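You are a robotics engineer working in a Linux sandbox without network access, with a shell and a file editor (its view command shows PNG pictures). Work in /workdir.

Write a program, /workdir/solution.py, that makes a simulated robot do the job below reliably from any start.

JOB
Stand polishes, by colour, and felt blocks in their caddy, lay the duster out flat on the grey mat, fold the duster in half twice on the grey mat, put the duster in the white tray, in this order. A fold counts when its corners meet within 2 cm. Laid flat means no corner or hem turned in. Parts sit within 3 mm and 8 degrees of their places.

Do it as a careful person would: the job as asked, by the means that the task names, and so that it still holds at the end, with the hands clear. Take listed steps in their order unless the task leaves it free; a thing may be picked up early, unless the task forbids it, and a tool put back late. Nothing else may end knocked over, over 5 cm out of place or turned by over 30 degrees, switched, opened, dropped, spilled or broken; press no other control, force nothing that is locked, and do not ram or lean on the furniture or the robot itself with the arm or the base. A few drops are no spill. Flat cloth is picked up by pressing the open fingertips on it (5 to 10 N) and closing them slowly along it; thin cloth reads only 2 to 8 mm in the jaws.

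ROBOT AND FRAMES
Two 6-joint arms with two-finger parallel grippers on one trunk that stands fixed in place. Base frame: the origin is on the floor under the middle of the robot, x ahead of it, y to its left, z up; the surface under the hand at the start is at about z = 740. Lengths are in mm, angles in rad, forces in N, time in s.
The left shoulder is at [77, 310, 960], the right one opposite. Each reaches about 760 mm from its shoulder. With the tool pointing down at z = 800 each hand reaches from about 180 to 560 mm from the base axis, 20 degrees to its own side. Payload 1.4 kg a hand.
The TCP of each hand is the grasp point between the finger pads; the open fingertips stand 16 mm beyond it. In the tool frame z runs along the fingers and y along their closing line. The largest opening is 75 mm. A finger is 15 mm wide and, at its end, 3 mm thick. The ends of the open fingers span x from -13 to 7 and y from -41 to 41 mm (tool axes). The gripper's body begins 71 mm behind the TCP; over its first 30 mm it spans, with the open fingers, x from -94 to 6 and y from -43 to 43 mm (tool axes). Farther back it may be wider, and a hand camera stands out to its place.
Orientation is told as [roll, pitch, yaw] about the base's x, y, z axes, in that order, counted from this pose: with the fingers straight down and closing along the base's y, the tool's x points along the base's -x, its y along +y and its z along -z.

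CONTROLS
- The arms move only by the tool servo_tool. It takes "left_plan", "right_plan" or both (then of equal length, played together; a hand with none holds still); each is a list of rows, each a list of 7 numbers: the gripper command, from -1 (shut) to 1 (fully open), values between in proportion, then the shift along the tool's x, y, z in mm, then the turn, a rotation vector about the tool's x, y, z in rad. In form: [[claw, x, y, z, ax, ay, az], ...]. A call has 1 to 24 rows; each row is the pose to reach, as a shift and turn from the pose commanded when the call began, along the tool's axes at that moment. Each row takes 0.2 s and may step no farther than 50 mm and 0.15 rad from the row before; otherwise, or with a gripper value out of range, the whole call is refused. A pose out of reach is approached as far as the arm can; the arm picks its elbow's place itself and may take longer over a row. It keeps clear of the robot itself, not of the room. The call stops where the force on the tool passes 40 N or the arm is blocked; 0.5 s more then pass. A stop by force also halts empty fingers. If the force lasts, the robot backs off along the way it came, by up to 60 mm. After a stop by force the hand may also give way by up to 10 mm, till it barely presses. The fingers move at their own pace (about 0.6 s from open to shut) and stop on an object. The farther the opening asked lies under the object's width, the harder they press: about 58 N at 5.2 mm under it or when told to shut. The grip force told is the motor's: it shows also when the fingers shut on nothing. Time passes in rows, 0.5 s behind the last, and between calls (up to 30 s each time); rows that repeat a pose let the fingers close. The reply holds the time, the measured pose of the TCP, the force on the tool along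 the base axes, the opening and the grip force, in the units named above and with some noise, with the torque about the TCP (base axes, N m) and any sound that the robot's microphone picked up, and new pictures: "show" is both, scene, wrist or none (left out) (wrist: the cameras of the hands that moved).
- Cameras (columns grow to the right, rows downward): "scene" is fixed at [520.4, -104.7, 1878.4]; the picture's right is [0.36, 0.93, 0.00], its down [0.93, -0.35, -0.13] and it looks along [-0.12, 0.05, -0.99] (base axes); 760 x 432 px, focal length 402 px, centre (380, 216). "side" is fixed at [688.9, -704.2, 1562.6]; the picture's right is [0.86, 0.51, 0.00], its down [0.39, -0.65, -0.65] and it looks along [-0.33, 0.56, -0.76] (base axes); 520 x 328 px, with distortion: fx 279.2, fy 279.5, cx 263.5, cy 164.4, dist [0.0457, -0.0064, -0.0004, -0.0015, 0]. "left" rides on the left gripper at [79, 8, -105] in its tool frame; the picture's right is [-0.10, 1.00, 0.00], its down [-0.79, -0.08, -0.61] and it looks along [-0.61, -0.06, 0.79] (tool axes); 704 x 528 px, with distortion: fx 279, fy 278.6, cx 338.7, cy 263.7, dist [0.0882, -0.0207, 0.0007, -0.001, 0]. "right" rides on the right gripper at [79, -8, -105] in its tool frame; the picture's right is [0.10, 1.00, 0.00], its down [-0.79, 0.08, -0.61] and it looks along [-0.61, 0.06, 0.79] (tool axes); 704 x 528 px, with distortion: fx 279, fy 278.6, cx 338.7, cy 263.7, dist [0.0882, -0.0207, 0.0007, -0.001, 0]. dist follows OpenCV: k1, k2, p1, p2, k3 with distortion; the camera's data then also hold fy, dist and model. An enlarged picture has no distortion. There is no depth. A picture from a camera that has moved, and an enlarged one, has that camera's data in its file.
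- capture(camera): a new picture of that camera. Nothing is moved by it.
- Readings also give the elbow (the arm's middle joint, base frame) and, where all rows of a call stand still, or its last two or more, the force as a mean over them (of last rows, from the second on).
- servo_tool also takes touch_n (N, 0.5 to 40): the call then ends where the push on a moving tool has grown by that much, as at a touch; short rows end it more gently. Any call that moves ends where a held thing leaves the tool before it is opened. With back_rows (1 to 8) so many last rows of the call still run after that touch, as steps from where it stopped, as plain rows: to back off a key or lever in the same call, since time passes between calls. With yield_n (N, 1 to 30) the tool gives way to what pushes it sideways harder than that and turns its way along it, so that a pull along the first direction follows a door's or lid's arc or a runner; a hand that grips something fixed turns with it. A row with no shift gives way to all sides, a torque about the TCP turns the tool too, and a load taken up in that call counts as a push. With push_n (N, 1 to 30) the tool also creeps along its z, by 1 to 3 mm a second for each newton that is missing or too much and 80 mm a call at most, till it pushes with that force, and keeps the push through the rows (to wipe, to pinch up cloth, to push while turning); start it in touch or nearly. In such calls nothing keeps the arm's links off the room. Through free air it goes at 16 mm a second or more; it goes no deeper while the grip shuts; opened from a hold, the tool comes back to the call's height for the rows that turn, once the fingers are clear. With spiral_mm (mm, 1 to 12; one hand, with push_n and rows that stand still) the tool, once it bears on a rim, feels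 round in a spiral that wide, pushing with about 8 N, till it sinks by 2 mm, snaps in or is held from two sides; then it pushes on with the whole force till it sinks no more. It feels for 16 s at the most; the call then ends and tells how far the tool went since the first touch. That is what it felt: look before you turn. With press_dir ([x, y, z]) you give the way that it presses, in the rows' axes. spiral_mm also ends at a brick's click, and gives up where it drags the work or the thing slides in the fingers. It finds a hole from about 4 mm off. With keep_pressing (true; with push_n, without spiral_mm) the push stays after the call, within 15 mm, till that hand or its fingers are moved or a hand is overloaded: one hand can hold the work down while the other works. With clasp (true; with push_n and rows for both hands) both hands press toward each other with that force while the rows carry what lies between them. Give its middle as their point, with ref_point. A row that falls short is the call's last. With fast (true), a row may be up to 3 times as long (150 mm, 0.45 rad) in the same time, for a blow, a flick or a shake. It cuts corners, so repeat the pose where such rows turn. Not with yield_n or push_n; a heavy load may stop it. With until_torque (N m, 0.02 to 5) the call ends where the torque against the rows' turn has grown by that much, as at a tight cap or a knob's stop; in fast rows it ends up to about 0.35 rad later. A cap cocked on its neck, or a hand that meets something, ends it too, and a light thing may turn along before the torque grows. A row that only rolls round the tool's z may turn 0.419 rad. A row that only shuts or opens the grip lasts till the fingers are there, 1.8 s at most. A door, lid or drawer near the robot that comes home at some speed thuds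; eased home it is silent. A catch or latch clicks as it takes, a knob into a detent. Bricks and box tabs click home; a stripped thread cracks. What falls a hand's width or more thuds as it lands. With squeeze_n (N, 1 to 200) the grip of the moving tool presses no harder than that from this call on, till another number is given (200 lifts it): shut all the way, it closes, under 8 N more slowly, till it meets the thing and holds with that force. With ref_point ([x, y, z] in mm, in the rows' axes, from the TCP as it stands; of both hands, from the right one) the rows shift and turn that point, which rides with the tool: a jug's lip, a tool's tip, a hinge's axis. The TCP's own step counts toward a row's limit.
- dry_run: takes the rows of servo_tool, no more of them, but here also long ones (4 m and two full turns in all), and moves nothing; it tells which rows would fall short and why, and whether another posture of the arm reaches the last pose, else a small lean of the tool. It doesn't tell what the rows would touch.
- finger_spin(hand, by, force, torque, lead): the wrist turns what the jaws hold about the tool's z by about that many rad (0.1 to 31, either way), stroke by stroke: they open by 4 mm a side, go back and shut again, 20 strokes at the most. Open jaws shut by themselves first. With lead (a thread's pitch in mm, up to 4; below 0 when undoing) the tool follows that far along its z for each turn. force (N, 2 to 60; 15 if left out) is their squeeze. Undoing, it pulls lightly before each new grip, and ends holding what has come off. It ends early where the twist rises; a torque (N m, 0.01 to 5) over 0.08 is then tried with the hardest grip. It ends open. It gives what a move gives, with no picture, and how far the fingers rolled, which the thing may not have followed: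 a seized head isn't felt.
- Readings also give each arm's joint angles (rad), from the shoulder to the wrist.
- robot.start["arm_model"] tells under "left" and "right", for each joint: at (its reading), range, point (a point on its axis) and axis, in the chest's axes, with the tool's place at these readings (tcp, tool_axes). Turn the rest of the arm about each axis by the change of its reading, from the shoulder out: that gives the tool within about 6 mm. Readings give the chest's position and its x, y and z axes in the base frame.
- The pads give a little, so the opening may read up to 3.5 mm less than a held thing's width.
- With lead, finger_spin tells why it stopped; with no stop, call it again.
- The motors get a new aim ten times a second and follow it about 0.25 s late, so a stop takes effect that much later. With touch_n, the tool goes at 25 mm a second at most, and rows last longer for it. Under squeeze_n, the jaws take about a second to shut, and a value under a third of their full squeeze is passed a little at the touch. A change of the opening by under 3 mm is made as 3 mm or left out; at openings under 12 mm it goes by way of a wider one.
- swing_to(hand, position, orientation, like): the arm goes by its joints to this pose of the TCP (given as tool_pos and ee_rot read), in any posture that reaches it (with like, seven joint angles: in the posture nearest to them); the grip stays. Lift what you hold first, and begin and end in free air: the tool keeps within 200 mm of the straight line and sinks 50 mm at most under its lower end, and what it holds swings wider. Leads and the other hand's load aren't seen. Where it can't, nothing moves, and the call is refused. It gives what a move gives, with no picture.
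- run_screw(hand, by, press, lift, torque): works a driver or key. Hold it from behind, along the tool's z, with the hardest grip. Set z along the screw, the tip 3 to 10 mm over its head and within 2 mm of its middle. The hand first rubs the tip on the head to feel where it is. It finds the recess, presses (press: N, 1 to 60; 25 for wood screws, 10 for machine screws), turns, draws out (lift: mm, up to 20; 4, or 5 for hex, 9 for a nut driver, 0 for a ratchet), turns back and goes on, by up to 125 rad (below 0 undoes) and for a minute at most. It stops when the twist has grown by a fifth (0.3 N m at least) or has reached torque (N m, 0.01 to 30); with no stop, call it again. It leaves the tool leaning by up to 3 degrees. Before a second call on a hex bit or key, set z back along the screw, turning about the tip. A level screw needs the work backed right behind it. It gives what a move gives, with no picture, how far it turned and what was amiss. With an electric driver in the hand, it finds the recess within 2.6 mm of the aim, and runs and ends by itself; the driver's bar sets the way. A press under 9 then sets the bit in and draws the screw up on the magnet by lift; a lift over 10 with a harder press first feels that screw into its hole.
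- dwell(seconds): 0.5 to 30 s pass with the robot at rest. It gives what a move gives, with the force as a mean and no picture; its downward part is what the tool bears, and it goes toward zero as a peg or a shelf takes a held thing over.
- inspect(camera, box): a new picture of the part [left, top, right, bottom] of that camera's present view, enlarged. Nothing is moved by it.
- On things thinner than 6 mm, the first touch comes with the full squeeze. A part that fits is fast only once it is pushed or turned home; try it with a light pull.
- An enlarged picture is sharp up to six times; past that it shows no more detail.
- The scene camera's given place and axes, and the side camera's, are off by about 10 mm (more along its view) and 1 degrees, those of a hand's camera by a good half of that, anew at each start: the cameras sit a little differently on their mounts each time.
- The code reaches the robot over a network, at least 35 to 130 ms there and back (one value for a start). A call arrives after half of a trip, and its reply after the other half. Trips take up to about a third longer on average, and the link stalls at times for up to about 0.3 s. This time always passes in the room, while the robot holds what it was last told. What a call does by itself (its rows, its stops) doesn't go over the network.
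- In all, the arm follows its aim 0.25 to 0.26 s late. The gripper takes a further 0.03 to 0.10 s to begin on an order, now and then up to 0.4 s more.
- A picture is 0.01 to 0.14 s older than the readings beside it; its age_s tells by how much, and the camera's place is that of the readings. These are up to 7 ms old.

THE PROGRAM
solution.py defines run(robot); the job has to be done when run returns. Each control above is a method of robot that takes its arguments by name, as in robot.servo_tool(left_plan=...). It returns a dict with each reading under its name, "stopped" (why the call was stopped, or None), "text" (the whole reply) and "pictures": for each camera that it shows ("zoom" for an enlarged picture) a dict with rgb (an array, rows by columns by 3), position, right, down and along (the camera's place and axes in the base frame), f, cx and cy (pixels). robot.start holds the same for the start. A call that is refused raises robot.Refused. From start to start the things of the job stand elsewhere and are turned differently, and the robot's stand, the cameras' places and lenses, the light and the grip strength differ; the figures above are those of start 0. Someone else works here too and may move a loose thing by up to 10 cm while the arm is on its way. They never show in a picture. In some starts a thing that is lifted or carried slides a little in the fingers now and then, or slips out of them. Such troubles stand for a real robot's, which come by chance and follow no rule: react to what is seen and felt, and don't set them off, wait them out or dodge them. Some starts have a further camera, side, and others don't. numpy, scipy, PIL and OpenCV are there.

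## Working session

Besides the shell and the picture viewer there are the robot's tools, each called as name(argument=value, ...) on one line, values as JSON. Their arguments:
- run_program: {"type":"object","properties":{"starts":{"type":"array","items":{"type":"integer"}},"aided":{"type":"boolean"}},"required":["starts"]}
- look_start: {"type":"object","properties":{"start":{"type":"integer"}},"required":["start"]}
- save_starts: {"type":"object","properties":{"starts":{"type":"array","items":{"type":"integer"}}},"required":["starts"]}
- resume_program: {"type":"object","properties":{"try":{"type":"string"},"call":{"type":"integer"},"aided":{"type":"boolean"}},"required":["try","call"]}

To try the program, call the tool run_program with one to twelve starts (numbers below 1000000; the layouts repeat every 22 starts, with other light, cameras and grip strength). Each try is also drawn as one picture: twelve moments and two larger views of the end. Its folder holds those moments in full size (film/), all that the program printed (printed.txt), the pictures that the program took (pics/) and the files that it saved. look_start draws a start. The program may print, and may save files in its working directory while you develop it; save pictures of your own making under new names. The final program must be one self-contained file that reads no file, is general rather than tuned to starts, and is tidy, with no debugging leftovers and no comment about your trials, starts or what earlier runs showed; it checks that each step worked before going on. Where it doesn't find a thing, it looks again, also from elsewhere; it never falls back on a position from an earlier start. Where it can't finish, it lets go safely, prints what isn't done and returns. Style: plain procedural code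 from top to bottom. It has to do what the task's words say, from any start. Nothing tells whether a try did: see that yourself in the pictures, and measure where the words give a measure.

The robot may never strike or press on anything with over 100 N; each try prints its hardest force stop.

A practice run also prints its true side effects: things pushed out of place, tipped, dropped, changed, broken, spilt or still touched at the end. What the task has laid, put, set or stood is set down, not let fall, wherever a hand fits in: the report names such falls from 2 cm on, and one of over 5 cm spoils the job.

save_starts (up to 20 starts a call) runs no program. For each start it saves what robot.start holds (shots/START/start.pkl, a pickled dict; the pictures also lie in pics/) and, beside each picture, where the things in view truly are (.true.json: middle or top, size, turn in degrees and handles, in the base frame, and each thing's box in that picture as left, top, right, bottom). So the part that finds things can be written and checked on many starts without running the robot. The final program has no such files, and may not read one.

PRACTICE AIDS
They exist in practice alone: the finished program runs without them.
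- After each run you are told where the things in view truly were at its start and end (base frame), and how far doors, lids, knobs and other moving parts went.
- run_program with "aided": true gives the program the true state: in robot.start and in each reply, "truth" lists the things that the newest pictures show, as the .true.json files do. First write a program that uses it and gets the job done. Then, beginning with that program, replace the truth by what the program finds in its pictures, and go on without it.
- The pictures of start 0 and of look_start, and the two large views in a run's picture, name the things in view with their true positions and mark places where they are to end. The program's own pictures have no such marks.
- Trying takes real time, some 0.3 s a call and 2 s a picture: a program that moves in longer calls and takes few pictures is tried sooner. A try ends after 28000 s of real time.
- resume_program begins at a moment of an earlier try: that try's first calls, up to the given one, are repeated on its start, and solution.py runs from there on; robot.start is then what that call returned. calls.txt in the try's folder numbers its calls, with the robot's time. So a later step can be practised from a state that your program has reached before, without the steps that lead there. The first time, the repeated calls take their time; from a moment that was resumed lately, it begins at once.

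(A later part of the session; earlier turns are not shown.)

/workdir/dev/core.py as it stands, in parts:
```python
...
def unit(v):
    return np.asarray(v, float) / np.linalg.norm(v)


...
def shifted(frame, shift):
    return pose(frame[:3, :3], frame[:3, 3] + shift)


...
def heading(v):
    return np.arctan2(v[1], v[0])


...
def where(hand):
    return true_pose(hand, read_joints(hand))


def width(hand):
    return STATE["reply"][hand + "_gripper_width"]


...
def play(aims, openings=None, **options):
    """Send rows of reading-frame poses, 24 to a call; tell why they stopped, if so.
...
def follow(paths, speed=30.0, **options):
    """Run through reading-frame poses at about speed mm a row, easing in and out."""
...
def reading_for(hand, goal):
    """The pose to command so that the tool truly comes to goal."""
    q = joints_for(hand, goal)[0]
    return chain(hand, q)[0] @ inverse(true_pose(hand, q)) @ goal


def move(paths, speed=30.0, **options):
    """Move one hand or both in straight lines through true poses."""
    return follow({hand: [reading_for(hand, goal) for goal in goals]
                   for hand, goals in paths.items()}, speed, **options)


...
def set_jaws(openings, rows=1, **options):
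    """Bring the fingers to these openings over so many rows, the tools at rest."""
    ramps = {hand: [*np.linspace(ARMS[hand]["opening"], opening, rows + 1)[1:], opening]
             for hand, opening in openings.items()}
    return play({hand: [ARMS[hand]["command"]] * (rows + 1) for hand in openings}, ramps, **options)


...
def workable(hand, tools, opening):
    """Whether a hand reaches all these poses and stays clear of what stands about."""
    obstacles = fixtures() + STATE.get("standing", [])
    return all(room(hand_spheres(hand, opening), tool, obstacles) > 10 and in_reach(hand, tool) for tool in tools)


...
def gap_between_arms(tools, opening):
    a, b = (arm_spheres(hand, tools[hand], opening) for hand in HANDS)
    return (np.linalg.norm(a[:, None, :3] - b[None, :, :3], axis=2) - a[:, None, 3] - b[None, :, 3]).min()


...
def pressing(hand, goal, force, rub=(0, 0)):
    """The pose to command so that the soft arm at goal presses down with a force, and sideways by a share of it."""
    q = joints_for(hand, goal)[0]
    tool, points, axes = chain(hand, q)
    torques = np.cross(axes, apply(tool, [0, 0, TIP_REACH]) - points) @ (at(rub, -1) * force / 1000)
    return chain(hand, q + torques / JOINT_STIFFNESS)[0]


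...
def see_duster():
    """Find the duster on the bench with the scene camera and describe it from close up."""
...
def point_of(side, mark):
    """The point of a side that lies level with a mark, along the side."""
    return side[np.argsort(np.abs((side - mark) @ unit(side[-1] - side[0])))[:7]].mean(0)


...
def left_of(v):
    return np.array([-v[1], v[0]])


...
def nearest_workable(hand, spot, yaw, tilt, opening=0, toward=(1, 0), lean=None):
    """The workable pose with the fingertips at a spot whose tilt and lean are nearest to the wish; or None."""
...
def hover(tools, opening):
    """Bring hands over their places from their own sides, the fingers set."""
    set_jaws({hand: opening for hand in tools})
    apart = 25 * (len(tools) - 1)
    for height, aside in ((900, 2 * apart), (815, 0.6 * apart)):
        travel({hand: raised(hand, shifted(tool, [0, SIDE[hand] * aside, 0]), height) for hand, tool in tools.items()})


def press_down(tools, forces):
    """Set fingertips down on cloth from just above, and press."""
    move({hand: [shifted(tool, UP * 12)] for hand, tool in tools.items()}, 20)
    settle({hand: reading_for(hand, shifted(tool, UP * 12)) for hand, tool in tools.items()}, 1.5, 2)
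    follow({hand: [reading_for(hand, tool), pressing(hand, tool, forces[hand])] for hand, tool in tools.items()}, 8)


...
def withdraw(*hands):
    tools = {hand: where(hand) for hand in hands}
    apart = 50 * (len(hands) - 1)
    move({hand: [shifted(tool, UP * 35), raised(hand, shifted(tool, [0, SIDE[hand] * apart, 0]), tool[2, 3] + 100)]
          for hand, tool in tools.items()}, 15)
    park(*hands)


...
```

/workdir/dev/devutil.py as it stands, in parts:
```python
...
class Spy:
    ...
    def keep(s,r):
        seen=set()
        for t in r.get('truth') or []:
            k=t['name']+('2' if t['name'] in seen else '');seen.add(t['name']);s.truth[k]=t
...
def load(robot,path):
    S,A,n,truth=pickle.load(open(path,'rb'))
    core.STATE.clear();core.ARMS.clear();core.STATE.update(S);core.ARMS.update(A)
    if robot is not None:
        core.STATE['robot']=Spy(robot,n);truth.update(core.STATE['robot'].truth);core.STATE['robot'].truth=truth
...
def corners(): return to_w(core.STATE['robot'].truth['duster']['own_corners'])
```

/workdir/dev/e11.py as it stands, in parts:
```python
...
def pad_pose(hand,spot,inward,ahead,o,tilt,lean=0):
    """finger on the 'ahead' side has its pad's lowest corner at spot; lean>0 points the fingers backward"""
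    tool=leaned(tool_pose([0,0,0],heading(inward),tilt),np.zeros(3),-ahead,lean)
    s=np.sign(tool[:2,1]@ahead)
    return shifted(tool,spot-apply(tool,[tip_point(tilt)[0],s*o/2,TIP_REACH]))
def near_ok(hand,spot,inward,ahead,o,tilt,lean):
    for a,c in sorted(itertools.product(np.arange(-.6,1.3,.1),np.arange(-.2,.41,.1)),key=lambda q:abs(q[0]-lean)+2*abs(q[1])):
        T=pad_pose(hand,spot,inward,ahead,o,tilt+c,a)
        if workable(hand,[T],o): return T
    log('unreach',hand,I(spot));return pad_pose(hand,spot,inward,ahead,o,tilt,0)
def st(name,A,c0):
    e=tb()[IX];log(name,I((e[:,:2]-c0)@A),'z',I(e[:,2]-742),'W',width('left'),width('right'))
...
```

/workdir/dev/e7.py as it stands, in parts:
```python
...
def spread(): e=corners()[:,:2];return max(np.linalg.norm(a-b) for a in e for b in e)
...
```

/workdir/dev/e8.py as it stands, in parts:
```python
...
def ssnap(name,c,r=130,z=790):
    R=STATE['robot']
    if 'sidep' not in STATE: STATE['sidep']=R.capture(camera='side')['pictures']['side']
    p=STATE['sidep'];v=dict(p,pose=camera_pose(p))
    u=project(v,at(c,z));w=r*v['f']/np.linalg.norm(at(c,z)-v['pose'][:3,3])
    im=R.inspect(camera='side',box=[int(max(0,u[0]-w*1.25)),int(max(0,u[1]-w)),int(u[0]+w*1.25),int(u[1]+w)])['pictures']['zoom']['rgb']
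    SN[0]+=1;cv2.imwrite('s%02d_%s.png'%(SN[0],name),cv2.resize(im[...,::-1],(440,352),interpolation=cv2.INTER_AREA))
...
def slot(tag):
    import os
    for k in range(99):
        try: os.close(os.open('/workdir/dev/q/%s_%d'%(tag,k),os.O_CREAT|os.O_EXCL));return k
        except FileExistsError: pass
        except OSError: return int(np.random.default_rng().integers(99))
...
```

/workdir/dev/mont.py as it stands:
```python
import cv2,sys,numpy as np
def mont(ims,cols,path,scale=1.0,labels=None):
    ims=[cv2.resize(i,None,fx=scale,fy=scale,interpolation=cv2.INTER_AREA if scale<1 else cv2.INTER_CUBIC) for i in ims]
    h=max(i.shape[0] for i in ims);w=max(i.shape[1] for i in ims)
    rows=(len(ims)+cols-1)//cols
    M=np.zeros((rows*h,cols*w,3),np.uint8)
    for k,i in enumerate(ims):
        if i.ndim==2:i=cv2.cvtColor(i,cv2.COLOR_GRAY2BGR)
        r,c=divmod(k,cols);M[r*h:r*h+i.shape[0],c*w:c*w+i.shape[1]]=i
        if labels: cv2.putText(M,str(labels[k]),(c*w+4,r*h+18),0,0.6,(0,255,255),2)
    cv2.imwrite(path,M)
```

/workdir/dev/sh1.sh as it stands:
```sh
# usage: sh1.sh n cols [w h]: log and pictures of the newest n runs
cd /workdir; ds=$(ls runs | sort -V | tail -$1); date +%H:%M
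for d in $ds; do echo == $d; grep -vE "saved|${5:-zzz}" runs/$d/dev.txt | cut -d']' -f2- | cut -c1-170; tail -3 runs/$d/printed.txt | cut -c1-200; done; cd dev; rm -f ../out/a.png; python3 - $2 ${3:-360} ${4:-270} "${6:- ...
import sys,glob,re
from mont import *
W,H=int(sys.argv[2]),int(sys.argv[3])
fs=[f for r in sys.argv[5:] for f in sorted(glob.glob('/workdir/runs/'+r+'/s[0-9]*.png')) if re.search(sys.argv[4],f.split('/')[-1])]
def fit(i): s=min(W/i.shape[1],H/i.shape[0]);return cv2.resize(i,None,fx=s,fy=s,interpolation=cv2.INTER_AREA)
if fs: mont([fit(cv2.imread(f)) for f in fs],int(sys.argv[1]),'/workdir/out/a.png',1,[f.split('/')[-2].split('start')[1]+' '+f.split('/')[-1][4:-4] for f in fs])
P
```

View /workdir/out/a.png

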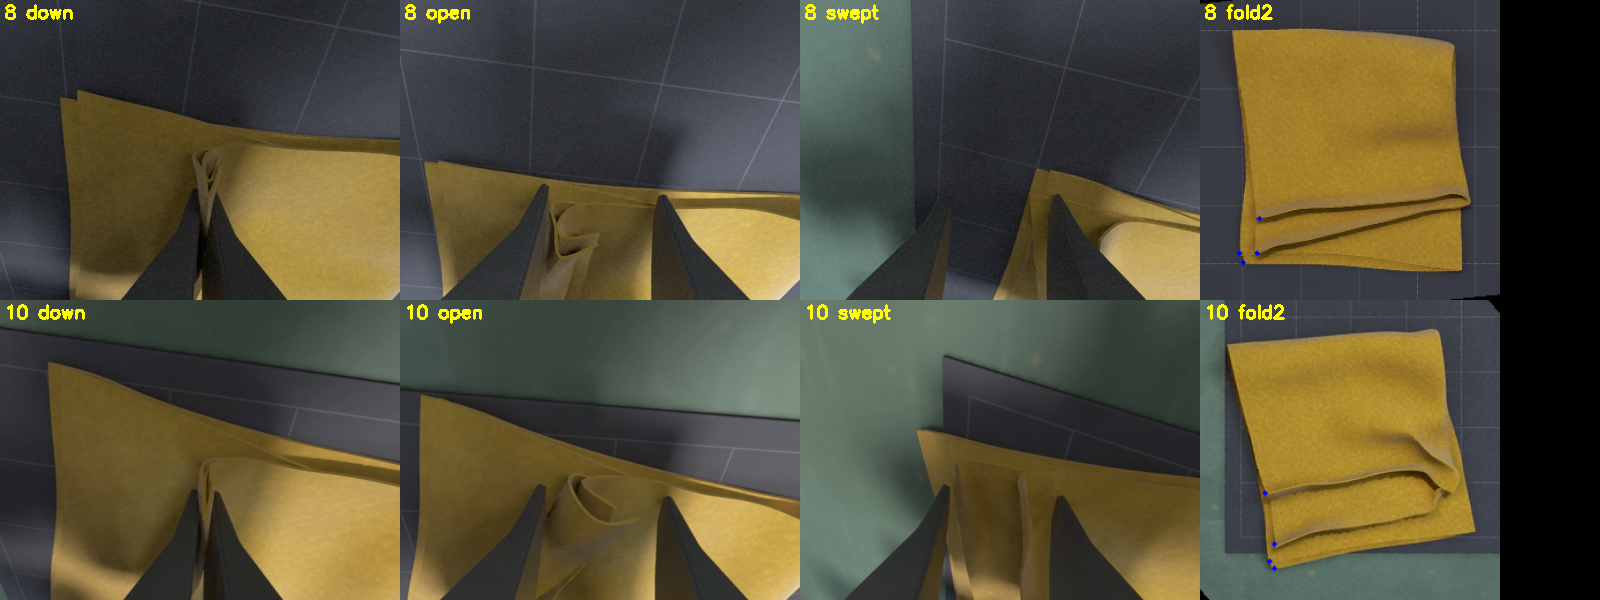

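```bash
cd /workdir/dev; grep -n "def slot" -A8 e*.py | head -14; grep -n "def record" -A6 e*.py | head; cat > e12.py <<'E'
from e11 import *
def back_pose(hand,spot,inward,ahead,o,tilt):
    """rear finger's pad at spot"""
    return pad_pose(hand,spot+at(ahead*o,0),inward,ahead,o,tilt,0)
def flip2(d=48,dl=30,out=9,F=8,tr=.2,tl=.76,ir=13,il=11,lean=.3,over=0,zr=13,hh=3,wide=40,ob=4):
    cloth=see_duster();sides=cloth['sides'];c=cloth['corners'];ahead=unit(c[1]+c[2]-c[0]-c[3]);A=np.array([ahead,left_of(ahead)]).T
    c0=tb()[IX][:,:2].copy();org=c0[2:].mean(0);st('0',A,org)
    end=sides[3];S={};D={};dd={'right':d,'left':dl}
    for h,k,f,ins,t,side in (('right',0,1,ir,tr,sides[0]),('left',3,2,il,tl,sides[2])):
        inw=-SIDE[h]*left_of(ahead);p=point_of(side,c[k]+dd[h]*ahead)+ins*inw;lat=(p-c[k])@inw
        S[h]=(point_of(end,p)+dd[h]*ahead,inw,t);D[h]=point_of(sides[1],c[f]+(lat-ob*(h=='right'))*inw)-(dd[h]-over)*ahead
    G=lambda h,o:pad_pose(h,at(S[h][0],MAT_Z+hh),S[h][1],ahead,o,S[h][2],-min(.25,np.arcsin(min(1,hh/max(o,1)))))
    op={h:dd[h]+out for h in HANDS};T0={h:G(h,op[h]) for h in HANDS}
    hover(T0,40);set_jaws(op);press_down(T0,dict.fromkeys(HANDS,F))
    us=np.r_[np.linspace(1,0,int(max(op.values())/4)+1)[1:],0,0]
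    play({h:[pressing(h,G(h,max(u*op[h],4)),F) for u in us] for h in HANDS},{h:list(us*op[h]) for h in HANDS})
    st('shut',A,org);U=150-max(d,dl)
    def path(marks,sh=0): return {h:[near_ok(h,at(S[h][0]+(D[h]+sh-S[h][0])*s,MAT_Z+z),S[h][1],ahead,4,S[h][2],l) for s,z,l in marks] for h in HANDS}
    move(path([(0.03,18,-.1),(.27,U*.55,0),(.5,U-12,.2)]),11);sh=(tb()[IX][2:,:2]-c0[2:]).mean(0)
    move(path([(.75,U*.55+5,lean),(.95,24,lean),(1,zr,lean)],sh),11);st('down',A,org+sh)
    Q=lambda h,x,z,o,l:near_ok(h,at(D[h]+sh+x*ahead,MAT_Z+z),S[h][1],ahead,o,S[h][2],l)
    us=np.linspace(0,1,7)[1:];play({h:[reading_for(h,Q(h,u*wide*.7,zr+3*u,max(4,wide*u),lean*(1-u))) for u in us] for h in HANDS},{h:list(us*wide) for h in HANDS})
    move({h:[Q(h,wide*.7,50,wide,0)] for h in HANDS},12);st('open',A,org+sh)
    return c[1]+sh,c[2]+sh,ahead,A,org+sh
def iron(cr,cl,ahead,x,F=3,ins=(22,22),tilts=(.5,.6),top=72,A=None,org=None,hands=HANDS,pics=True):
    P={h:(c+x*ahead-SIDE[h]*left_of(ahead)*i,-SIDE[h]*left_of(ahead),t) for h,c,i,t in (('right',cr,ins[0],tilts[0]),('left',cl,ins[1],tilts[1])) if h in hands}
    G=lambda h,o:back_pose(h,at(P[h][0],MAT_Z+4),P[h][1],ahead,o,P[h][2])
    T={h:G(h,4) for h in P};log('ok',[workable(h,[G(h,4),G(h,top)],top) for h in P],I(gap_between_arms(T,40)) if len(P)>1 else '')
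    set_jaws({h:4 for h in P});move({h:[shifted(T[h],UP*45)] for h in P},20);press_down(T,dict.fromkeys(P,F))
    os_=np.linspace(4,top,13)[1:];play({h:[pressing(h,G(h,o),F) for o in [*os_,top]] for h in P},{h:[*os_,top] for h in P});st('spread%d'%x,A,org)
    move({h:[shifted(G(h,top),UP*45)] for h in P},14);st('lifted',A,org)
    if pics: ssnap('iron%d'%x,org+left_of(ahead)*75-ahead*50,95,750)
E
cat > ../solution.py <<'E'
import sys,os; sys.path.insert(0,'/workdir/dev')
from e12 import *
@guarded
def run(robot):
    k=slot('r104');load(robot,'/workdir/runs/096_start%d/turned.pkl'%[8,10][k]);LIMIT[0]=750
    cr,cl,ahead,A,org=flip2(dl=[26,34][k])
    side='side' in robot.start['pictures'] or k>=0
    try: ssnap('open',org+left_of(ahead)*75-ahead*50,95,750)
    except Exception: side=False
    for x in (-92,-55):
        iron(cr,cl,ahead,x,A=A,org=org,pics=side)
    withdraw(*HANDS);d=see_duster();st('END',A,org);log('F2 max %.0f'%spread());keep('fold2',d)
E
```

```text
e8.py:86:def slot(tag):
e8.py-87-    import os
e8.py-88-    for k in range(99):
e8.py-89-        try: os.close(os.open('/workdir/dev/q/%s_%d'%(tag,k),os.O_CREAT|os.O_EXCL));return k
e8.py-90-        except FileExistsError: pass
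e8.py-91-        except OSError: return int(np.random.default_rng().integers(99))
e8.py-92-def record(name,c,r=190,**k):
e8.py-93-    v=scene_view(c-r,c+r);tb();REC[name]=dict(view=v,true=corners(),m=STATE['mat'][:2,3],tools={h:where(h) for h in HANDS},W={h:width(h) for h in HANDS},**k);pickle.dump(REC,open('rec.pkl','wb'))
e8.py-94-def spots4(S,ahead,shift,marks,dz=0):
e8.py:92:def record(name,c,r=190,**k):
e8.py-93-    v=scene_view(c-r,c+r);tb();REC[name]=dict(view=v,true=corners(),m=STATE['mat'][:2,3],tools={h:where(h) for h in HANDS},W={h:width(h) for h in HANDS},**k);pickle.dump(REC,open('rec.pkl','wb'))
e8.py-94-def spots4(S,ahead,shift,marks,dz=0):
e8.py-95-    return {h:[nearest_workable(h,at(s+shift+ahead*m[0],MAT_Z+m[1]+(h=='left')*dz*min(1,m[1]/100)),heading(inw),t,0,ahead,m[2] if h=='right' else m[3]) for m in marks] for h,(s,inw,t) in S.items()}
e8.py-96-def lab4(variants,**k):
e8.py-97-    d=see_duster();G,S,ax=plan2(d,**k);A=np.array([ax,left_of(ax)]).T;op={'left':k.get('opl',44),'right':k.get('op',44)};c0=tb()[IX][:,:2]@A
e8.py-98-    shift=np.array([STATE['mat'][0,3]-25-d['middle'][0],0])
```

resume_program(try="096_start8", call=166, aided=true)

```text
start 8: the program ran to its end; ended at 352 s after 51 calls; force stops 0; side effects: none; picture: runs/104_start8/film.png
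truly, at the start (base frame, mm): polish caddy middle [497.0, 359.0, 757.0], turned 98.0 degrees; coarse polish middle [328.0, 359.0, 786.0], turned -107.0 degrees; medium polish middle [319.0, 235.0, 786.0], turned 44.0 degrees; fine polish middle [359.0, 516.0, 786.0], turned -120.0 degrees; felt block middle [269.0, 418.0, 772.0], turned -112.0 degrees; felt block middle [320.0, 301.0, 772.0], turned -92.0 degrees; duster middle [349.0, -304.0, 741.0], its own corners [[199.0, -140.0, 740.0], [188.0, -442.0, 733.0], [490.0, -461.0, 741.0], [502.0, -159.0, 745.0]], 100% lying open; grey mat top [425.0, 20.0, 742.0], turned -90.0 degrees; white tray top [638.0, -335.0, 744.0], turned -91.0 degrees
truly, at the end (base frame, mm): polish caddy middle [497.0, 359.0, 757.0], turned 98.0 degrees; coarse polish middle [328.0, 359.0, 786.0], turned -107.0 degrees; medium polish middle [319.0, 235.0, 786.0], turned 44.0 degrees; fine polish middle [359.0, 516.0, 786.0], turned -120.0 degrees; felt block middle [269.0, 418.0, 772.0], turned -112.0 degrees; felt block middle [320.0, 301.0, 772.0], turned -92.0 degrees; duster middle [586.0, -10.0, 746.0], its own corners [[666.0, -66.0, 763.0], [677.0, -62.0, 742.0], [684.0, -52.0, 741.0], [640.0, -71.0, 761.0]], 29% lying open; grey mat top [425.0, 20.0, 742.0], turned -90.0 degrees; white tray top [638.0, -335.0, 744.0], turned -91.0 degrees
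```

resume_program(try="096_start10", call=135, aided=true)

```text
start 10: the program ran to its end; ended at 309 s after 48 calls; force stops 0; side effects: none; picture: runs/105_start10/film.png
truly, at the start (base frame, mm): polish caddy middle [523.0, 510.0, 757.0], turned 108.0 degrees; coarse polish middle [406.0, 521.0, 786.0], turned -124.0 degrees; medium polish middle [302.0, 413.0, 786.0], turned 31.0 degrees; fine polish middle [270.0, 577.0, 786.0], turned -176.0 degrees; felt block middle [363.0, 642.0, 772.0], turned 42.0 degrees; felt block middle [380.0, 422.0, 772.0], turned -103.0 degrees; duster middle [345.0, -246.0, 741.0], its own corners [[189.0, -90.0, 735.0], [191.0, -389.0, 735.0], [493.0, -395.0, 741.0], [492.0, -95.0, 742.0]], 100% lying open; grey mat top [425.0, 170.0, 742.0], turned -90.0 degrees; white tray top [604.0, -192.0, 744.0], turned -94.0 degrees; tray middle [604.0, -192.0, 752.0], turned -94.0 degrees
truly, at the end (base frame, mm): polish caddy middle [523.0, 510.0, 757.0], turned 108.0 degrees; coarse polish middle [406.0, 521.0, 786.0], turned -124.0 degrees; medium polish middle [302.0, 413.0, 786.0], turned 31.0 degrees; fine polish middle [270.0, 577.0, 786.0], turned -176.0 degrees; felt block middle [363.0, 642.0, 772.0], turned 42.0 degrees; felt block middle [380.0, 422.0, 772.0], turned -103.0 degrees; duster middle [567.0, 74.0, 746.0], its own corners [[659.0, 22.0, 756.0], [657.0, 21.0, 742.0], [659.0, 24.0, 741.0], [620.0, 19.0, 762.0]], 27% lying open; grey mat top [425.0, 170.0, 742.0], turned -90.0 degrees; white tray top [604.0, -192.0, 744.0], turned -94.0 degrees
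```

```bash
cd /workdir/dev; sh sh1.sh 2 4 400 320
```

```text
13:11
== 104_start8
 0 [[-299, 4], [-300, 1], [2, 1], [-2, -1]] z [1, 7, 1, 2] W 0.0 0.0
 shut [[-270, 6], [-273, 2], [-14, -6], [-25, -13]] z [2, 7, 1, 2] W 3.6 3.6
 down [[-52, 4], [-53, 0], [9, 3], [-2, -5]] z [15, 19, 1, 2] W 1.8 3.2
 open [[-42, 0], [-16, -3], [9, 3], [-1, -4]] z [20, 26, 1, 2] W 40.3 40.3
 ok [True, True] -1
 spread-92 [[11, 9], [38, 10], [58, 20], [50, 11]] z [21, 24, 1, 2] W 72.0 71.6
 lifted [[11, 6], [38, 8], [58, 18], [50, 9]] z [21, 24, 1, 2] W 72.4 71.6
 ok [True, True] -1
 spread-55 [[76, 12], [102, 15], [120, 27], [112, 18]] z [20, 21, -1, 0] W 72.4 72.4
 lifted [[76, 12], [102, 16], [121, 29], [113, 20]] z [19, 21, -1, 0] W 72.4 72.4
 END [[76, 12], [102, 16], [121, 29], [113, 20]] z [19, 21, -1, 0] W 72.4 72.4
 F2 max 48
== 105_start10
 0 [[-295, 3], [-299, -1], [2, 0], [-2, 0]] z [1, 2, 1, 3] W 0.0 0.0
 shut [[-268, 13], [-270, 6], [-14, 14], [-18, 14]] z [2, 10, 1, 3] W 2.5 4.8
 down [[-50, 11], [-51, 4], [2, -5], [-3, -5]] z [15, 24, 1, 3] W 2.5 3.9
 open [[-37, 9], [-7, -5], [2, -7], [-3, -7]] z [20, 19, 1, 3] W 39.8 40.0
 ok [True, True] 0
 spread-92 [[11, 20], [42, 15], [49, 17], [46, 15]] z [20, 19, 1, 2] W 72.0 71.7
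 lifted [[9, 17], [46, 14], [49, 15], [46, 13]] z [20, 17, 1, 2] W 72.2 72.0
 ok [True, True] 0
 spread-55 [[60, 26], [95, 27], [97, 30], [95, 27]] z [20, 15, -1, 0] W 71.4 71.7
 lifted [[58, 19], [96, 23], [96, 25], [95, 22]] z [20, 14, -1, 0] W 71.7 72.0
 call 178 servo_tool stopped:  ["right hand out of reach, approached as far as the arm can: row 4 (row 4: the arm can't take that pose from this posture; short by 15.0 mm
 END [[58, 19], [96, 23], [96, 25], [95, 22]] z [20, 14, -1, 0] W 71.7 72.0
 F2 max 39
```

View /workdir/out/a.png

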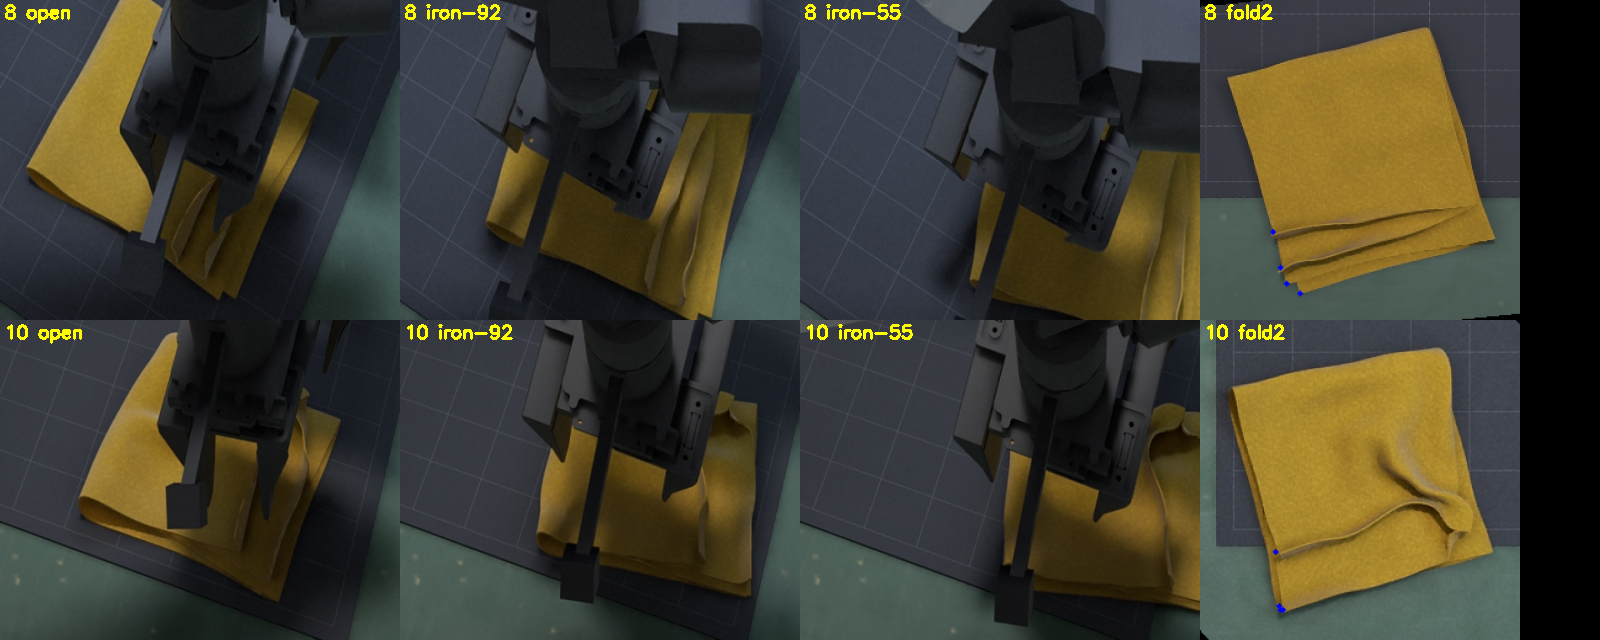

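```bash
cd /workdir/dev; cat >> e12.py <<'E'
def flip1(d=48,out=9,F=8,t=.2,ins=55,lean=.3,over=0,zr=13,hh=3,wide=40,h='right',pics=True,apex=12):
    cloth=see_duster();sides=cloth['sides'];c=cloth['corners'];ahead=unit(c[1]+c[2]-c[0]-c[3]);A=np.array([ahead,left_of(ahead)]).T
    c0=tb()[IX][:,:2].copy();org=c0[2:].mean(0);st('0',A,org)
    inw=left_of(ahead);S=point_of(sides[3],c[0]+ins*inw)+d*ahead;D=point_of(sides[1],c[1]+ins*inw)-(d-over)*ahead
    G=lambda o:pad_pose(h,at(S,MAT_Z+hh),inw,ahead,o,t,-min(.25,np.arcsin(min(1,hh/max(o,1)))))
    op=d+out;hover({h:G(op)},op);press_down({h:G(op)},{h:F})
    us=np.r_[np.linspace(1,0,int(op/4)+1)[1:],0,0]
    play({h:[pressing(h,G(max(u*op,4)),F) for u in us]},{h:list(us*op)});st('shut',A,org);U=150-d
    V=lambda n:pics and ssnap(n,org+left_of(ahead)*75-ahead*100,130,760)
    def path(marks,sh=0): return {h:[near_ok(h,at(S+(D+sh-S)*s,MAT_Z+z),inw,ahead,4,t,l) for s,z,l in marks]}
    move(path([(0.03,18,-.1),(.27,U*.55,0),(.5,U-apex,.2)]),11);sh=(tb()[IX][2:,:2]-c0[2:]).mean(0);st('apex',A,org);V('apex')
    move(path([(.75,U*.55+5,lean),(.95,24,lean),(1,zr,lean)],sh),11);st('down',A,org+sh);V('down')
    Q=lambda x,z,o,l:near_ok(h,at(D+sh+x*ahead,MAT_Z+z),inw,ahead,o,t,l)
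    us=np.linspace(0,1,7)[1:];play({h:[reading_for(h,Q(u*wide*.9,zr+3*u,max(4,wide*u),lean*(1-u))) for u in us]},{h:list(us*wide)})
    move({h:[Q(wide*.9+20,20,wide,0),Q(wide*.9+30,50,wide,0)]},10);st('open',A,org+sh)
    withdraw(h);V('end');d=see_duster();st('END',A,org+sh);log('F2 max %.0f'%spread());keep('fold2',d)
E
cat > ../solution.py <<'E'
import sys,os; sys.path.insert(0,'/workdir/dev')
from e12 import *
@guarded
def run(robot):
    k=slot('r106');load(robot,'/workdir/runs/096_start%d/turned.pkl'%[8,10][k]);LIMIT[0]=750
    flip1(ins=[70,40][k])
E
```

```text
(no output)
```

resume_program(try="096_start8", call=166, aided=true)

```text
start 8: the program ran to its end; ended at 320 s after 30 calls; force stops 0; side effects: none; picture: runs/106_start8/film.png
truly, at the start (base frame, mm): polish caddy middle [497.0, 359.0, 757.0], turned 98.0 degrees; coarse polish middle [328.0, 359.0, 786.0], turned -107.0 degrees; medium polish middle [319.0, 235.0, 786.0], turned 44.0 degrees; fine polish middle [359.0, 516.0, 786.0], turned -120.0 degrees; felt block middle [269.0, 418.0, 772.0], turned -112.0 degrees; felt block middle [320.0, 301.0, 772.0], turned -92.0 degrees; duster middle [349.0, -304.0, 741.0], its own corners [[199.0, -140.0, 740.0], [188.0, -442.0, 733.0], [490.0, -461.0, 741.0], [502.0, -159.0, 745.0]], 100% lying open; grey mat top [425.0, 20.0, 742.0], turned -90.0 degrees; white tray top [638.0, -335.0, 744.0], turned -91.0 degrees
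truly, at the end (base frame, mm): polish caddy middle [497.0, 359.0, 757.0], turned 98.0 degrees; coarse polish middle [328.0, 359.0, 786.0], turned -107.0 degrees; medium polish middle [319.0, 235.0, 786.0], turned 44.0 degrees; fine polish middle [359.0, 516.0, 786.0], turned -120.0 degrees; felt block middle [269.0, 418.0, 772.0], turned -112.0 degrees; felt block middle [320.0, 301.0, 772.0], turned -92.0 degrees; duster middle [490.0, -1.0, 749.0], its own corners [[580.0, -57.0, 746.0], [562.0, -74.0, 744.0], [565.0, -71.0, 743.0], [556.0, -57.0, 756.0]], 27% lying open; grey mat top [425.0, 20.0, 742.0], turned -90.0 degrees; white tray top [638.0, -335.0, 744.0], turned -91.0 degrees
```

resume_program(try="096_start10", call=135, aided=true)

```text
start 10: the program ran to its end; ended at 273 s after 30 calls; force stops 0; side effects: none; picture: runs/107_start10/film.png
truly, at the start (base frame, mm): polish caddy middle [523.0, 510.0, 757.0], turned 108.0 degrees; coarse polish middle [406.0, 521.0, 786.0], turned -124.0 degrees; medium polish middle [302.0, 413.0, 786.0], turned 31.0 degrees; fine polish middle [270.0, 577.0, 786.0], turned -176.0 degrees; felt block middle [363.0, 642.0, 772.0], turned 42.0 degrees; felt block middle [380.0, 422.0, 772.0], turned -103.0 degrees; duster middle [345.0, -246.0, 741.0], its own corners [[189.0, -90.0, 735.0], [191.0, -389.0, 735.0], [493.0, -395.0, 741.0], [492.0, -95.0, 742.0]], 100% lying open; grey mat top [425.0, 170.0, 742.0], turned -90.0 degrees; white tray top [604.0, -192.0, 744.0], turned -94.0 degrees; tray middle [604.0, -192.0, 752.0], turned -94.0 degrees
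truly, at the end (base frame, mm): polish caddy middle [523.0, 510.0, 757.0], turned 108.0 degrees; coarse polish middle [406.0, 521.0, 786.0], turned -124.0 degrees; medium polish middle [302.0, 413.0, 786.0], turned 31.0 degrees; fine polish middle [270.0, 577.0, 786.0], turned -176.0 degrees; felt block middle [363.0, 642.0, 772.0], turned 42.0 degrees; felt block middle [380.0, 422.0, 772.0], turned -103.0 degrees; duster middle [481.0, 63.0, 748.0], its own corners [[547.0, -6.0, 770.0], [549.0, -16.0, 744.0], [555.0, -14.0, 743.0], [520.0, -7.0, 763.0]], 27% lying open; grey mat top [425.0, 170.0, 742.0], turned -90.0 degrees; white tray top [604.0, -192.0, 744.0], turned -94.0 degrees
```

```bash
cd /workdir/dev; sh sh1.sh 2 4 400 320
```

```text
13:17
== 106_start8
 0 [[-299, 4], [-300, 1], [2, 1], [-2, -1]] z [1, 7, 1, 2] W 0.0 0.0
 shut [[-308, 23], [-308, 21], [-15, 6], [-19, 3]] z [1, 8, 1, 2] W 0.0 4.7
 apex [[-170, 16], [-173, 16], [-1, 5], [-4, 2]] z [85, 97, 1, 2] W 0.0 4.0
 down [[-74, 15], [-75, 16], [2, 1], [-2, -1]] z [10, 15, 1, 2] W 0.0 4.0
 open [[-5, 16], [19, 15], [4, 1], [0, -2]] z [14, 4, 1, 2] W 0.0 40.0
 END [[-5, 16], [19, 15], [4, 1], [0, -2]] z [14, 4, 1, 2] W 0.0 40.0
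 F2 max 25
== 107_start10
 0 [[-295, 3], [-299, -1], [2, 0], [-2, 0]] z [1, 2, 1, 3] W 0.0 0.0
 shut [[-273, 4], [-275, 3], [-18, -5], [-25, -7]] z [1, 2, 1, 2] W 0.0 3.1
 apex [[-147, 8], [-153, 6], [-18, -5], [-24, -8]] z [87, 92, 1, 2] W 0.0 3.1
 down [[-48, 7], [-50, 6], [12, 0], [5, -1]] z [10, 13, 1, 2] W 0.0 3.1
 open [[-21, 8], [6, 9], [14, 1], [8, -1]] z [21, 28, 1, 2] W 0.0 40.3
 END [[-21, 8], [6, 9], [14, 1], [8, -1]] z [21, 28, 1, 2] W 0.0 40.3
 F2 max 36
```

View /workdir/out/a.png

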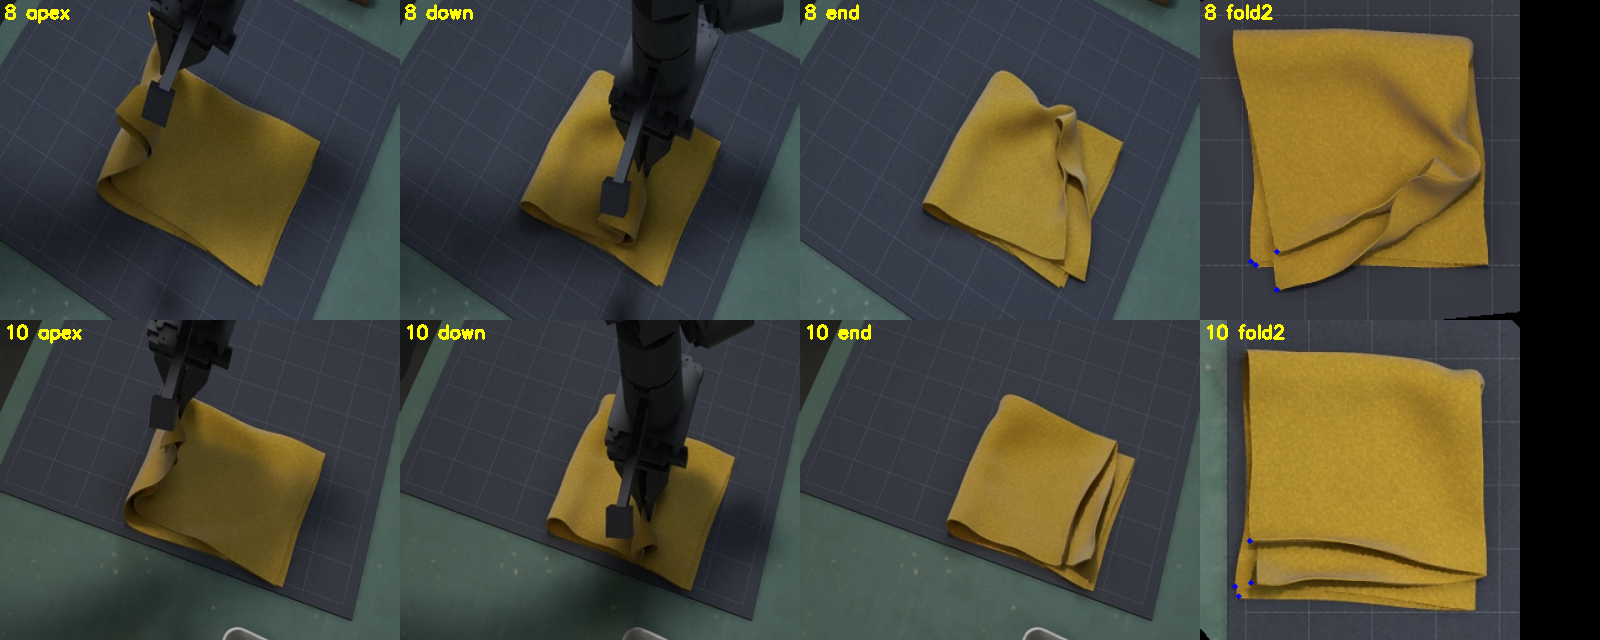

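```bash
cd /workdir; grep saved runs/096_start8/dev.txt | tr '\n' ' '; grep saved runs/096_start10/dev.txt | tr '\n' ' '; cd dev; cat >> e12.py <<'E'
def flipsheet(dd,ins=13,t=.35,F=6,out=9,hh=2,far=170,zr=10,lean=.3,wide=40):
    cloth=see_duster();sides=cloth['sides'];c=cloth['corners'];ahead=unit(c[1]+c[2]-c[0]-c[3]);A=np.array([ahead,left_of(ahead)]).T
    org=tb()[:,:2].mean(0);s2=lambda n:log(n,I((tb()[:,:2]-org)@A),'z',I(corners()[:,2]-742),width('left'),width('right'));s2('0')
    S={};
    for h,k in (('right',0),('left',3)):
        inw=-SIDE[h]*left_of(ahead);S[h]=(point_of(sides[3],c[k]+ins*inw)+dd[h]*ahead,inw)
    G=lambda h,o:pad_pose(h,at(S[h][0],MAT_Z+hh),S[h][1],ahead,o,t,-min(.25,np.arcsin(min(1,hh/max(o,1)))))
    op={h:dd[h]+out for h in HANDS};T0={h:G(h,op[h]) for h in HANDS};log([workable(h,[T0[h]],op[h]) for h in HANDS])
    hover(T0,40);set_jaws(op);press_down(T0,dict.fromkeys(HANDS,F))
    us=np.r_[np.linspace(1,0,int(max(op.values())/4)+1)[1:],0,0]
    play({h:[pressing(h,G(h,max(u*op[h],4)),F) for u in us] for h in HANDS},{h:list(us*op[h]) for h in HANDS});s2('shut')
    Q=lambda h,x,z,o,l:near_ok(h,at(S[h][0]+x*ahead,MAT_Z+z),S[h][1],ahead,o,t,l)
    move({h:[Q(h,x,z,4,l) for x,z,l in ((3,18,0),(far/2,far/2-12,.2),(far*.9,24,lean),(far,zr,lean))] for h in HANDS},11);s2('down')
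    for h in HANDS: zs('down',h,100)
    us=np.linspace(0,1,7)[1:];play({h:[reading_for(h,Q(h,far+u*wide*.9,zr+3*u,max(4,wide*u),lean*(1-u))) for u in us] for h in HANDS},{h:list(us*wide) for h in HANDS});s2('open')
    for h in HANDS: zs('open',h,100)
    withdraw(*HANDS);d=see_duster();s2('END');keep('f',d);ssnap('end',org,170,750)
E
cat > ../solution.py <<'E'
import sys,os; sys.path.insert(0,'/workdir/dev')
from e12 import *
@guarded
def run(robot):
    load(robot,'/workdir/runs/096_start10/laid.pkl');LIMIT[0]=750
    flipsheet({'right':48,'left':28})
E
```

```text
[60 94] saved cal [80 128] saved lay1 [98 161] saved lay2 [112 185] saved lay3 [125 207] saved lay4 [125 207] saved laid [152 250] saved fold1 [166 280] saved turned [208 348] saved fold2 [253 426] saved staged [274 473] saved tray [61 96] saved cal [82 134] saved lay1 [96 159] saved lay2 [96 159] saved laid [121 203] saved fold1 [135 235] saved turned [178 304] saved fold2 [220 383] saved staged [242 422] saved tray 
```

resume_program(try="096_start10", call=96, aided=true)

```text
start 10: the program ran to its end; ended at 202 s after 34 calls; force stops 0; side effects: none; picture: runs/108_start10/film.png
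truly, at the start (base frame, mm): polish caddy middle [523.0, 510.0, 757.0], turned 108.0 degrees; coarse polish middle [406.0, 521.0, 786.0], turned -124.0 degrees; medium polish middle [302.0, 413.0, 786.0], turned 31.0 degrees; fine polish middle [270.0, 577.0, 786.0], turned -176.0 degrees; felt block middle [363.0, 642.0, 772.0], turned 42.0 degrees; felt block middle [380.0, 422.0, 772.0], turned -103.0 degrees; duster middle [345.0, -246.0, 741.0], its own corners [[189.0, -90.0, 735.0], [191.0, -389.0, 735.0], [493.0, -395.0, 741.0], [492.0, -95.0, 742.0]], 100% lying open; grey mat top [425.0, 170.0, 742.0], turned -90.0 degrees; white tray top [604.0, -192.0, 744.0], turned -94.0 degrees; tray middle [604.0, -192.0, 752.0], turned -94.0 degrees
truly, at the end (base frame, mm): polish caddy middle [523.0, 510.0, 757.0], turned 108.0 degrees; coarse polish middle [406.0, 521.0, 786.0], turned -124.0 degrees; medium polish middle [302.0, 413.0, 786.0], turned 31.0 degrees; fine polish middle [270.0, 577.0, 786.0], turned -176.0 degrees; felt block middle [363.0, 642.0, 772.0], turned 42.0 degrees; felt block middle [380.0, 422.0, 772.0], turned -103.0 degrees; duster middle [479.0, 157.0, 745.0], its own corners [[508.0, 313.0, 756.0], [537.0, 18.0, 745.0], [578.0, 13.0, 743.0], [556.0, 315.0, 744.0]], 58% lying open; grey mat top [425.0, 170.0, 742.0], turned -90.0 degrees; white tray top [604.0, -192.0, 744.0], turned -94.0 degrees
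```

```bash
cd /workdir/dev; sh sh1.sh 1 3 440 350
```

```text
13:21
== 108_start10
 0 [[-151, 150], [-147, -149], [152, -151], [146, 150]] z [1, 1, 1, 2] 0.0 0.0
 [True, True]
 shut [[-144, 140], [-111, -140], [141, -143], [115, 159]] z [4, 2, 1, 2] 2.0 2.8
 down [[49, 140], [66, -140], [152, -141], [113, 158]] z [13, 14, 1, 2] 1.7 2.5
 open [[53, 152], [53, -122], [153, -141], [111, 159]] z [18, 21, 1, 2] 39.5 40.0
 END [[64, 154], [112, -138], [153, -141], [111, 159]] z [14, 3, 1, 2] 39.5 40.0
```

View /workdir/out/a.png

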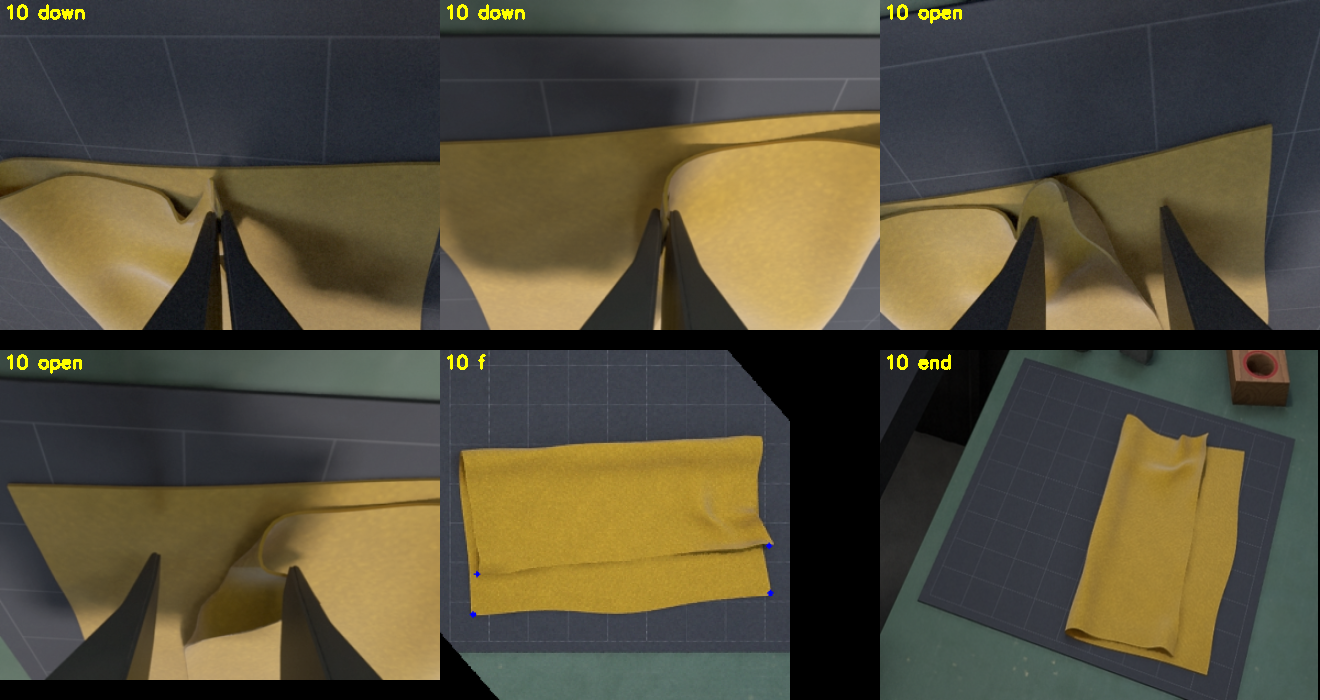

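```bash
cd /workdir/dev; python3 - <<'P'
import re
s=open('e12.py').read()
s=s.replace("withdraw(h);V('end');d=see_duster();st('END',A,org+sh);log('F2 max %.0f'%spread());keep('fold2',d)","withdraw(h);V('end');d=see_duster();st('END',A,org+sh);log('F2 max %.0f'%spread());keep('fold2',d);return c[1]+sh,c[2]+sh,ahead,A,org+sh")
s+='''
def poke(h,spot,z,ahead,lean=.7,tilt=.3,swing=0): return nearest_workable(h,at(spot,MAT_Z+z),heading(ahead)+swing,tilt,0,-SIDE[h]*left_of(ahead),lean)
def iron2(cl,ahead,A,org,lanes=(12,),F=3,Fp=10,px=-115,x0=-70,x1=15,pin_in=32):
    L=left_of(ahead);pin=poke('right',cl+px*ahead-pin_in*L,4,ahead);first=True
    for lane in lanes:
        path=[poke('left',cl+x*ahead-lane*L,4,ahead,.6) for x in np.linspace(x0,x1,4)]
        log('gap',[I(gap_between_arms({'left':T,'right':pin},0)) for T in path])
        if first: hover({'left':path[0],'right':pin},0);press_down({'left':path[0],'right':pin},{'left':F,'right':Fp});first=False
        else: move({'left':[shifted(path[0],UP*40)]},20);press_down({'left':path[0]},{'left':F})
        follow({'left':[pressing('left',T,F,ahead*.7) for T in path]},8);st('ironed',A,org);log('lag',I(where('left')[:3,3]-path[-1][:3,3]))
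        move({'left':[shifted(path[-1],UP*40)]},14);st('lifted',A,org);zs('iron','left',160)
    withdraw(*HANDS);d=see_duster();st('END',A,org);log('F2 max %.0f'%spread());keep('iron',d);ssnap('end',org+L*75-ahead*60,110,750)
'''
open('e12.py','w').write(s)
P
cat > ../solution.py <<'E'
import sys,os; sys.path.insert(0,'/workdir/dev')
from e12 import *
@guarded
def run(robot):
    k=slot('r109');load(robot,'/workdir/runs/096_start%d/turned.pkl'%[8,10][k]);LIMIT[0]=750
    cr,cl,ahead,A,org=flip1(ins=[30,40][k],pics=False)
    iron2(cl,ahead,A,org,lanes=[(12,50),(25,60)][k])
E
```

```text
(no output)
```

resume_program(try="096_start8", call=166, aided=true)

```text
start 8: the program ran to its end; ended at 355 s after 56 calls; force stops 0; side effects: none; picture: runs/109_start8/film.png
truly, at the start (base frame, mm): polish caddy middle [497.0, 359.0, 757.0], turned 98.0 degrees; coarse polish middle [328.0, 359.0, 786.0], turned -107.0 degrees; medium polish middle [319.0, 235.0, 786.0], turned 44.0 degrees; fine polish middle [359.0, 516.0, 786.0], turned -120.0 degrees; felt block middle [269.0, 418.0, 772.0], turned -112.0 degrees; felt block middle [320.0, 301.0, 772.0], turned -92.0 degrees; duster middle [349.0, -304.0, 741.0], its own corners [[199.0, -140.0, 740.0], [188.0, -442.0, 733.0], [490.0, -461.0, 741.0], [502.0, -159.0, 745.0]], 100% lying open; grey mat top [425.0, 20.0, 742.0], turned -90.0 degrees; white tray top [638.0, -335.0, 744.0], turned -91.0 degrees
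truly, at the end (base frame, mm): polish caddy middle [497.0, 359.0, 757.0], turned 98.0 degrees; coarse polish middle [328.0, 359.0, 786.0], turned -107.0 degrees; medium polish middle [319.0, 235.0, 786.0], turned 44.0 degrees; fine polish middle [359.0, 516.0, 786.0], turned -120.0 degrees; felt block middle [269.0, 418.0, 772.0], turned -112.0 degrees; felt block middle [320.0, 301.0, 772.0], turned -92.0 degrees; duster middle [472.0, -11.0, 746.0], its own corners [[554.0, -69.0, 756.0], [552.0, -81.0, 744.0], [558.0, -77.0, 743.0], [528.0, -67.0, 763.0]], 29% lying open; grey mat top [425.0, 20.0, 742.0], turned -90.0 degrees; white tray top [638.0, -335.0, 744.0], turned -91.0 degrees
```

resume_program(try="096_start10", call=135, aided=true)

```text
start 10: the program ran to its end; ended at 318 s after 55 calls; force stops 0; side effects: none; picture: runs/110_start10/film.png
truly, at the start (base frame, mm): polish caddy middle [523.0, 510.0, 757.0], turned 108.0 degrees; coarse polish middle [406.0, 521.0, 786.0], turned -124.0 degrees; medium polish middle [302.0, 413.0, 786.0], turned 31.0 degrees; fine polish middle [270.0, 577.0, 786.0], turned -176.0 degrees; felt block middle [363.0, 642.0, 772.0], turned 42.0 degrees; felt block middle [380.0, 422.0, 772.0], turned -103.0 degrees; duster middle [345.0, -246.0, 741.0], its own corners [[189.0, -90.0, 735.0], [191.0, -389.0, 735.0], [493.0, -395.0, 741.0], [492.0, -95.0, 742.0]], 100% lying open; grey mat top [425.0, 170.0, 742.0], turned -90.0 degrees; white tray top [604.0, -192.0, 744.0], turned -94.0 degrees; tray middle [604.0, -192.0, 752.0], turned -94.0 degrees
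truly, at the end (base frame, mm): polish caddy middle [523.0, 510.0, 757.0], turned 108.0 degrees; coarse polish middle [406.0, 521.0, 786.0], turned -124.0 degrees; medium polish middle [302.0, 413.0, 786.0], turned 31.0 degrees; fine polish middle [270.0, 577.0, 786.0], turned -176.0 degrees; felt block middle [363.0, 642.0, 772.0], turned 42.0 degrees; felt block middle [380.0, 422.0, 772.0], turned -103.0 degrees; duster middle [480.0, 58.0, 746.0], its own corners [[565.0, -1.0, 749.0], [558.0, -11.0, 744.0], [565.0, -10.0, 743.0], [538.0, -3.0, 761.0]], 27% lying open; grey mat top [425.0, 170.0, 742.0], turned -90.0 degrees; white tray top [604.0, -192.0, 744.0], turned -94.0 degrees
```

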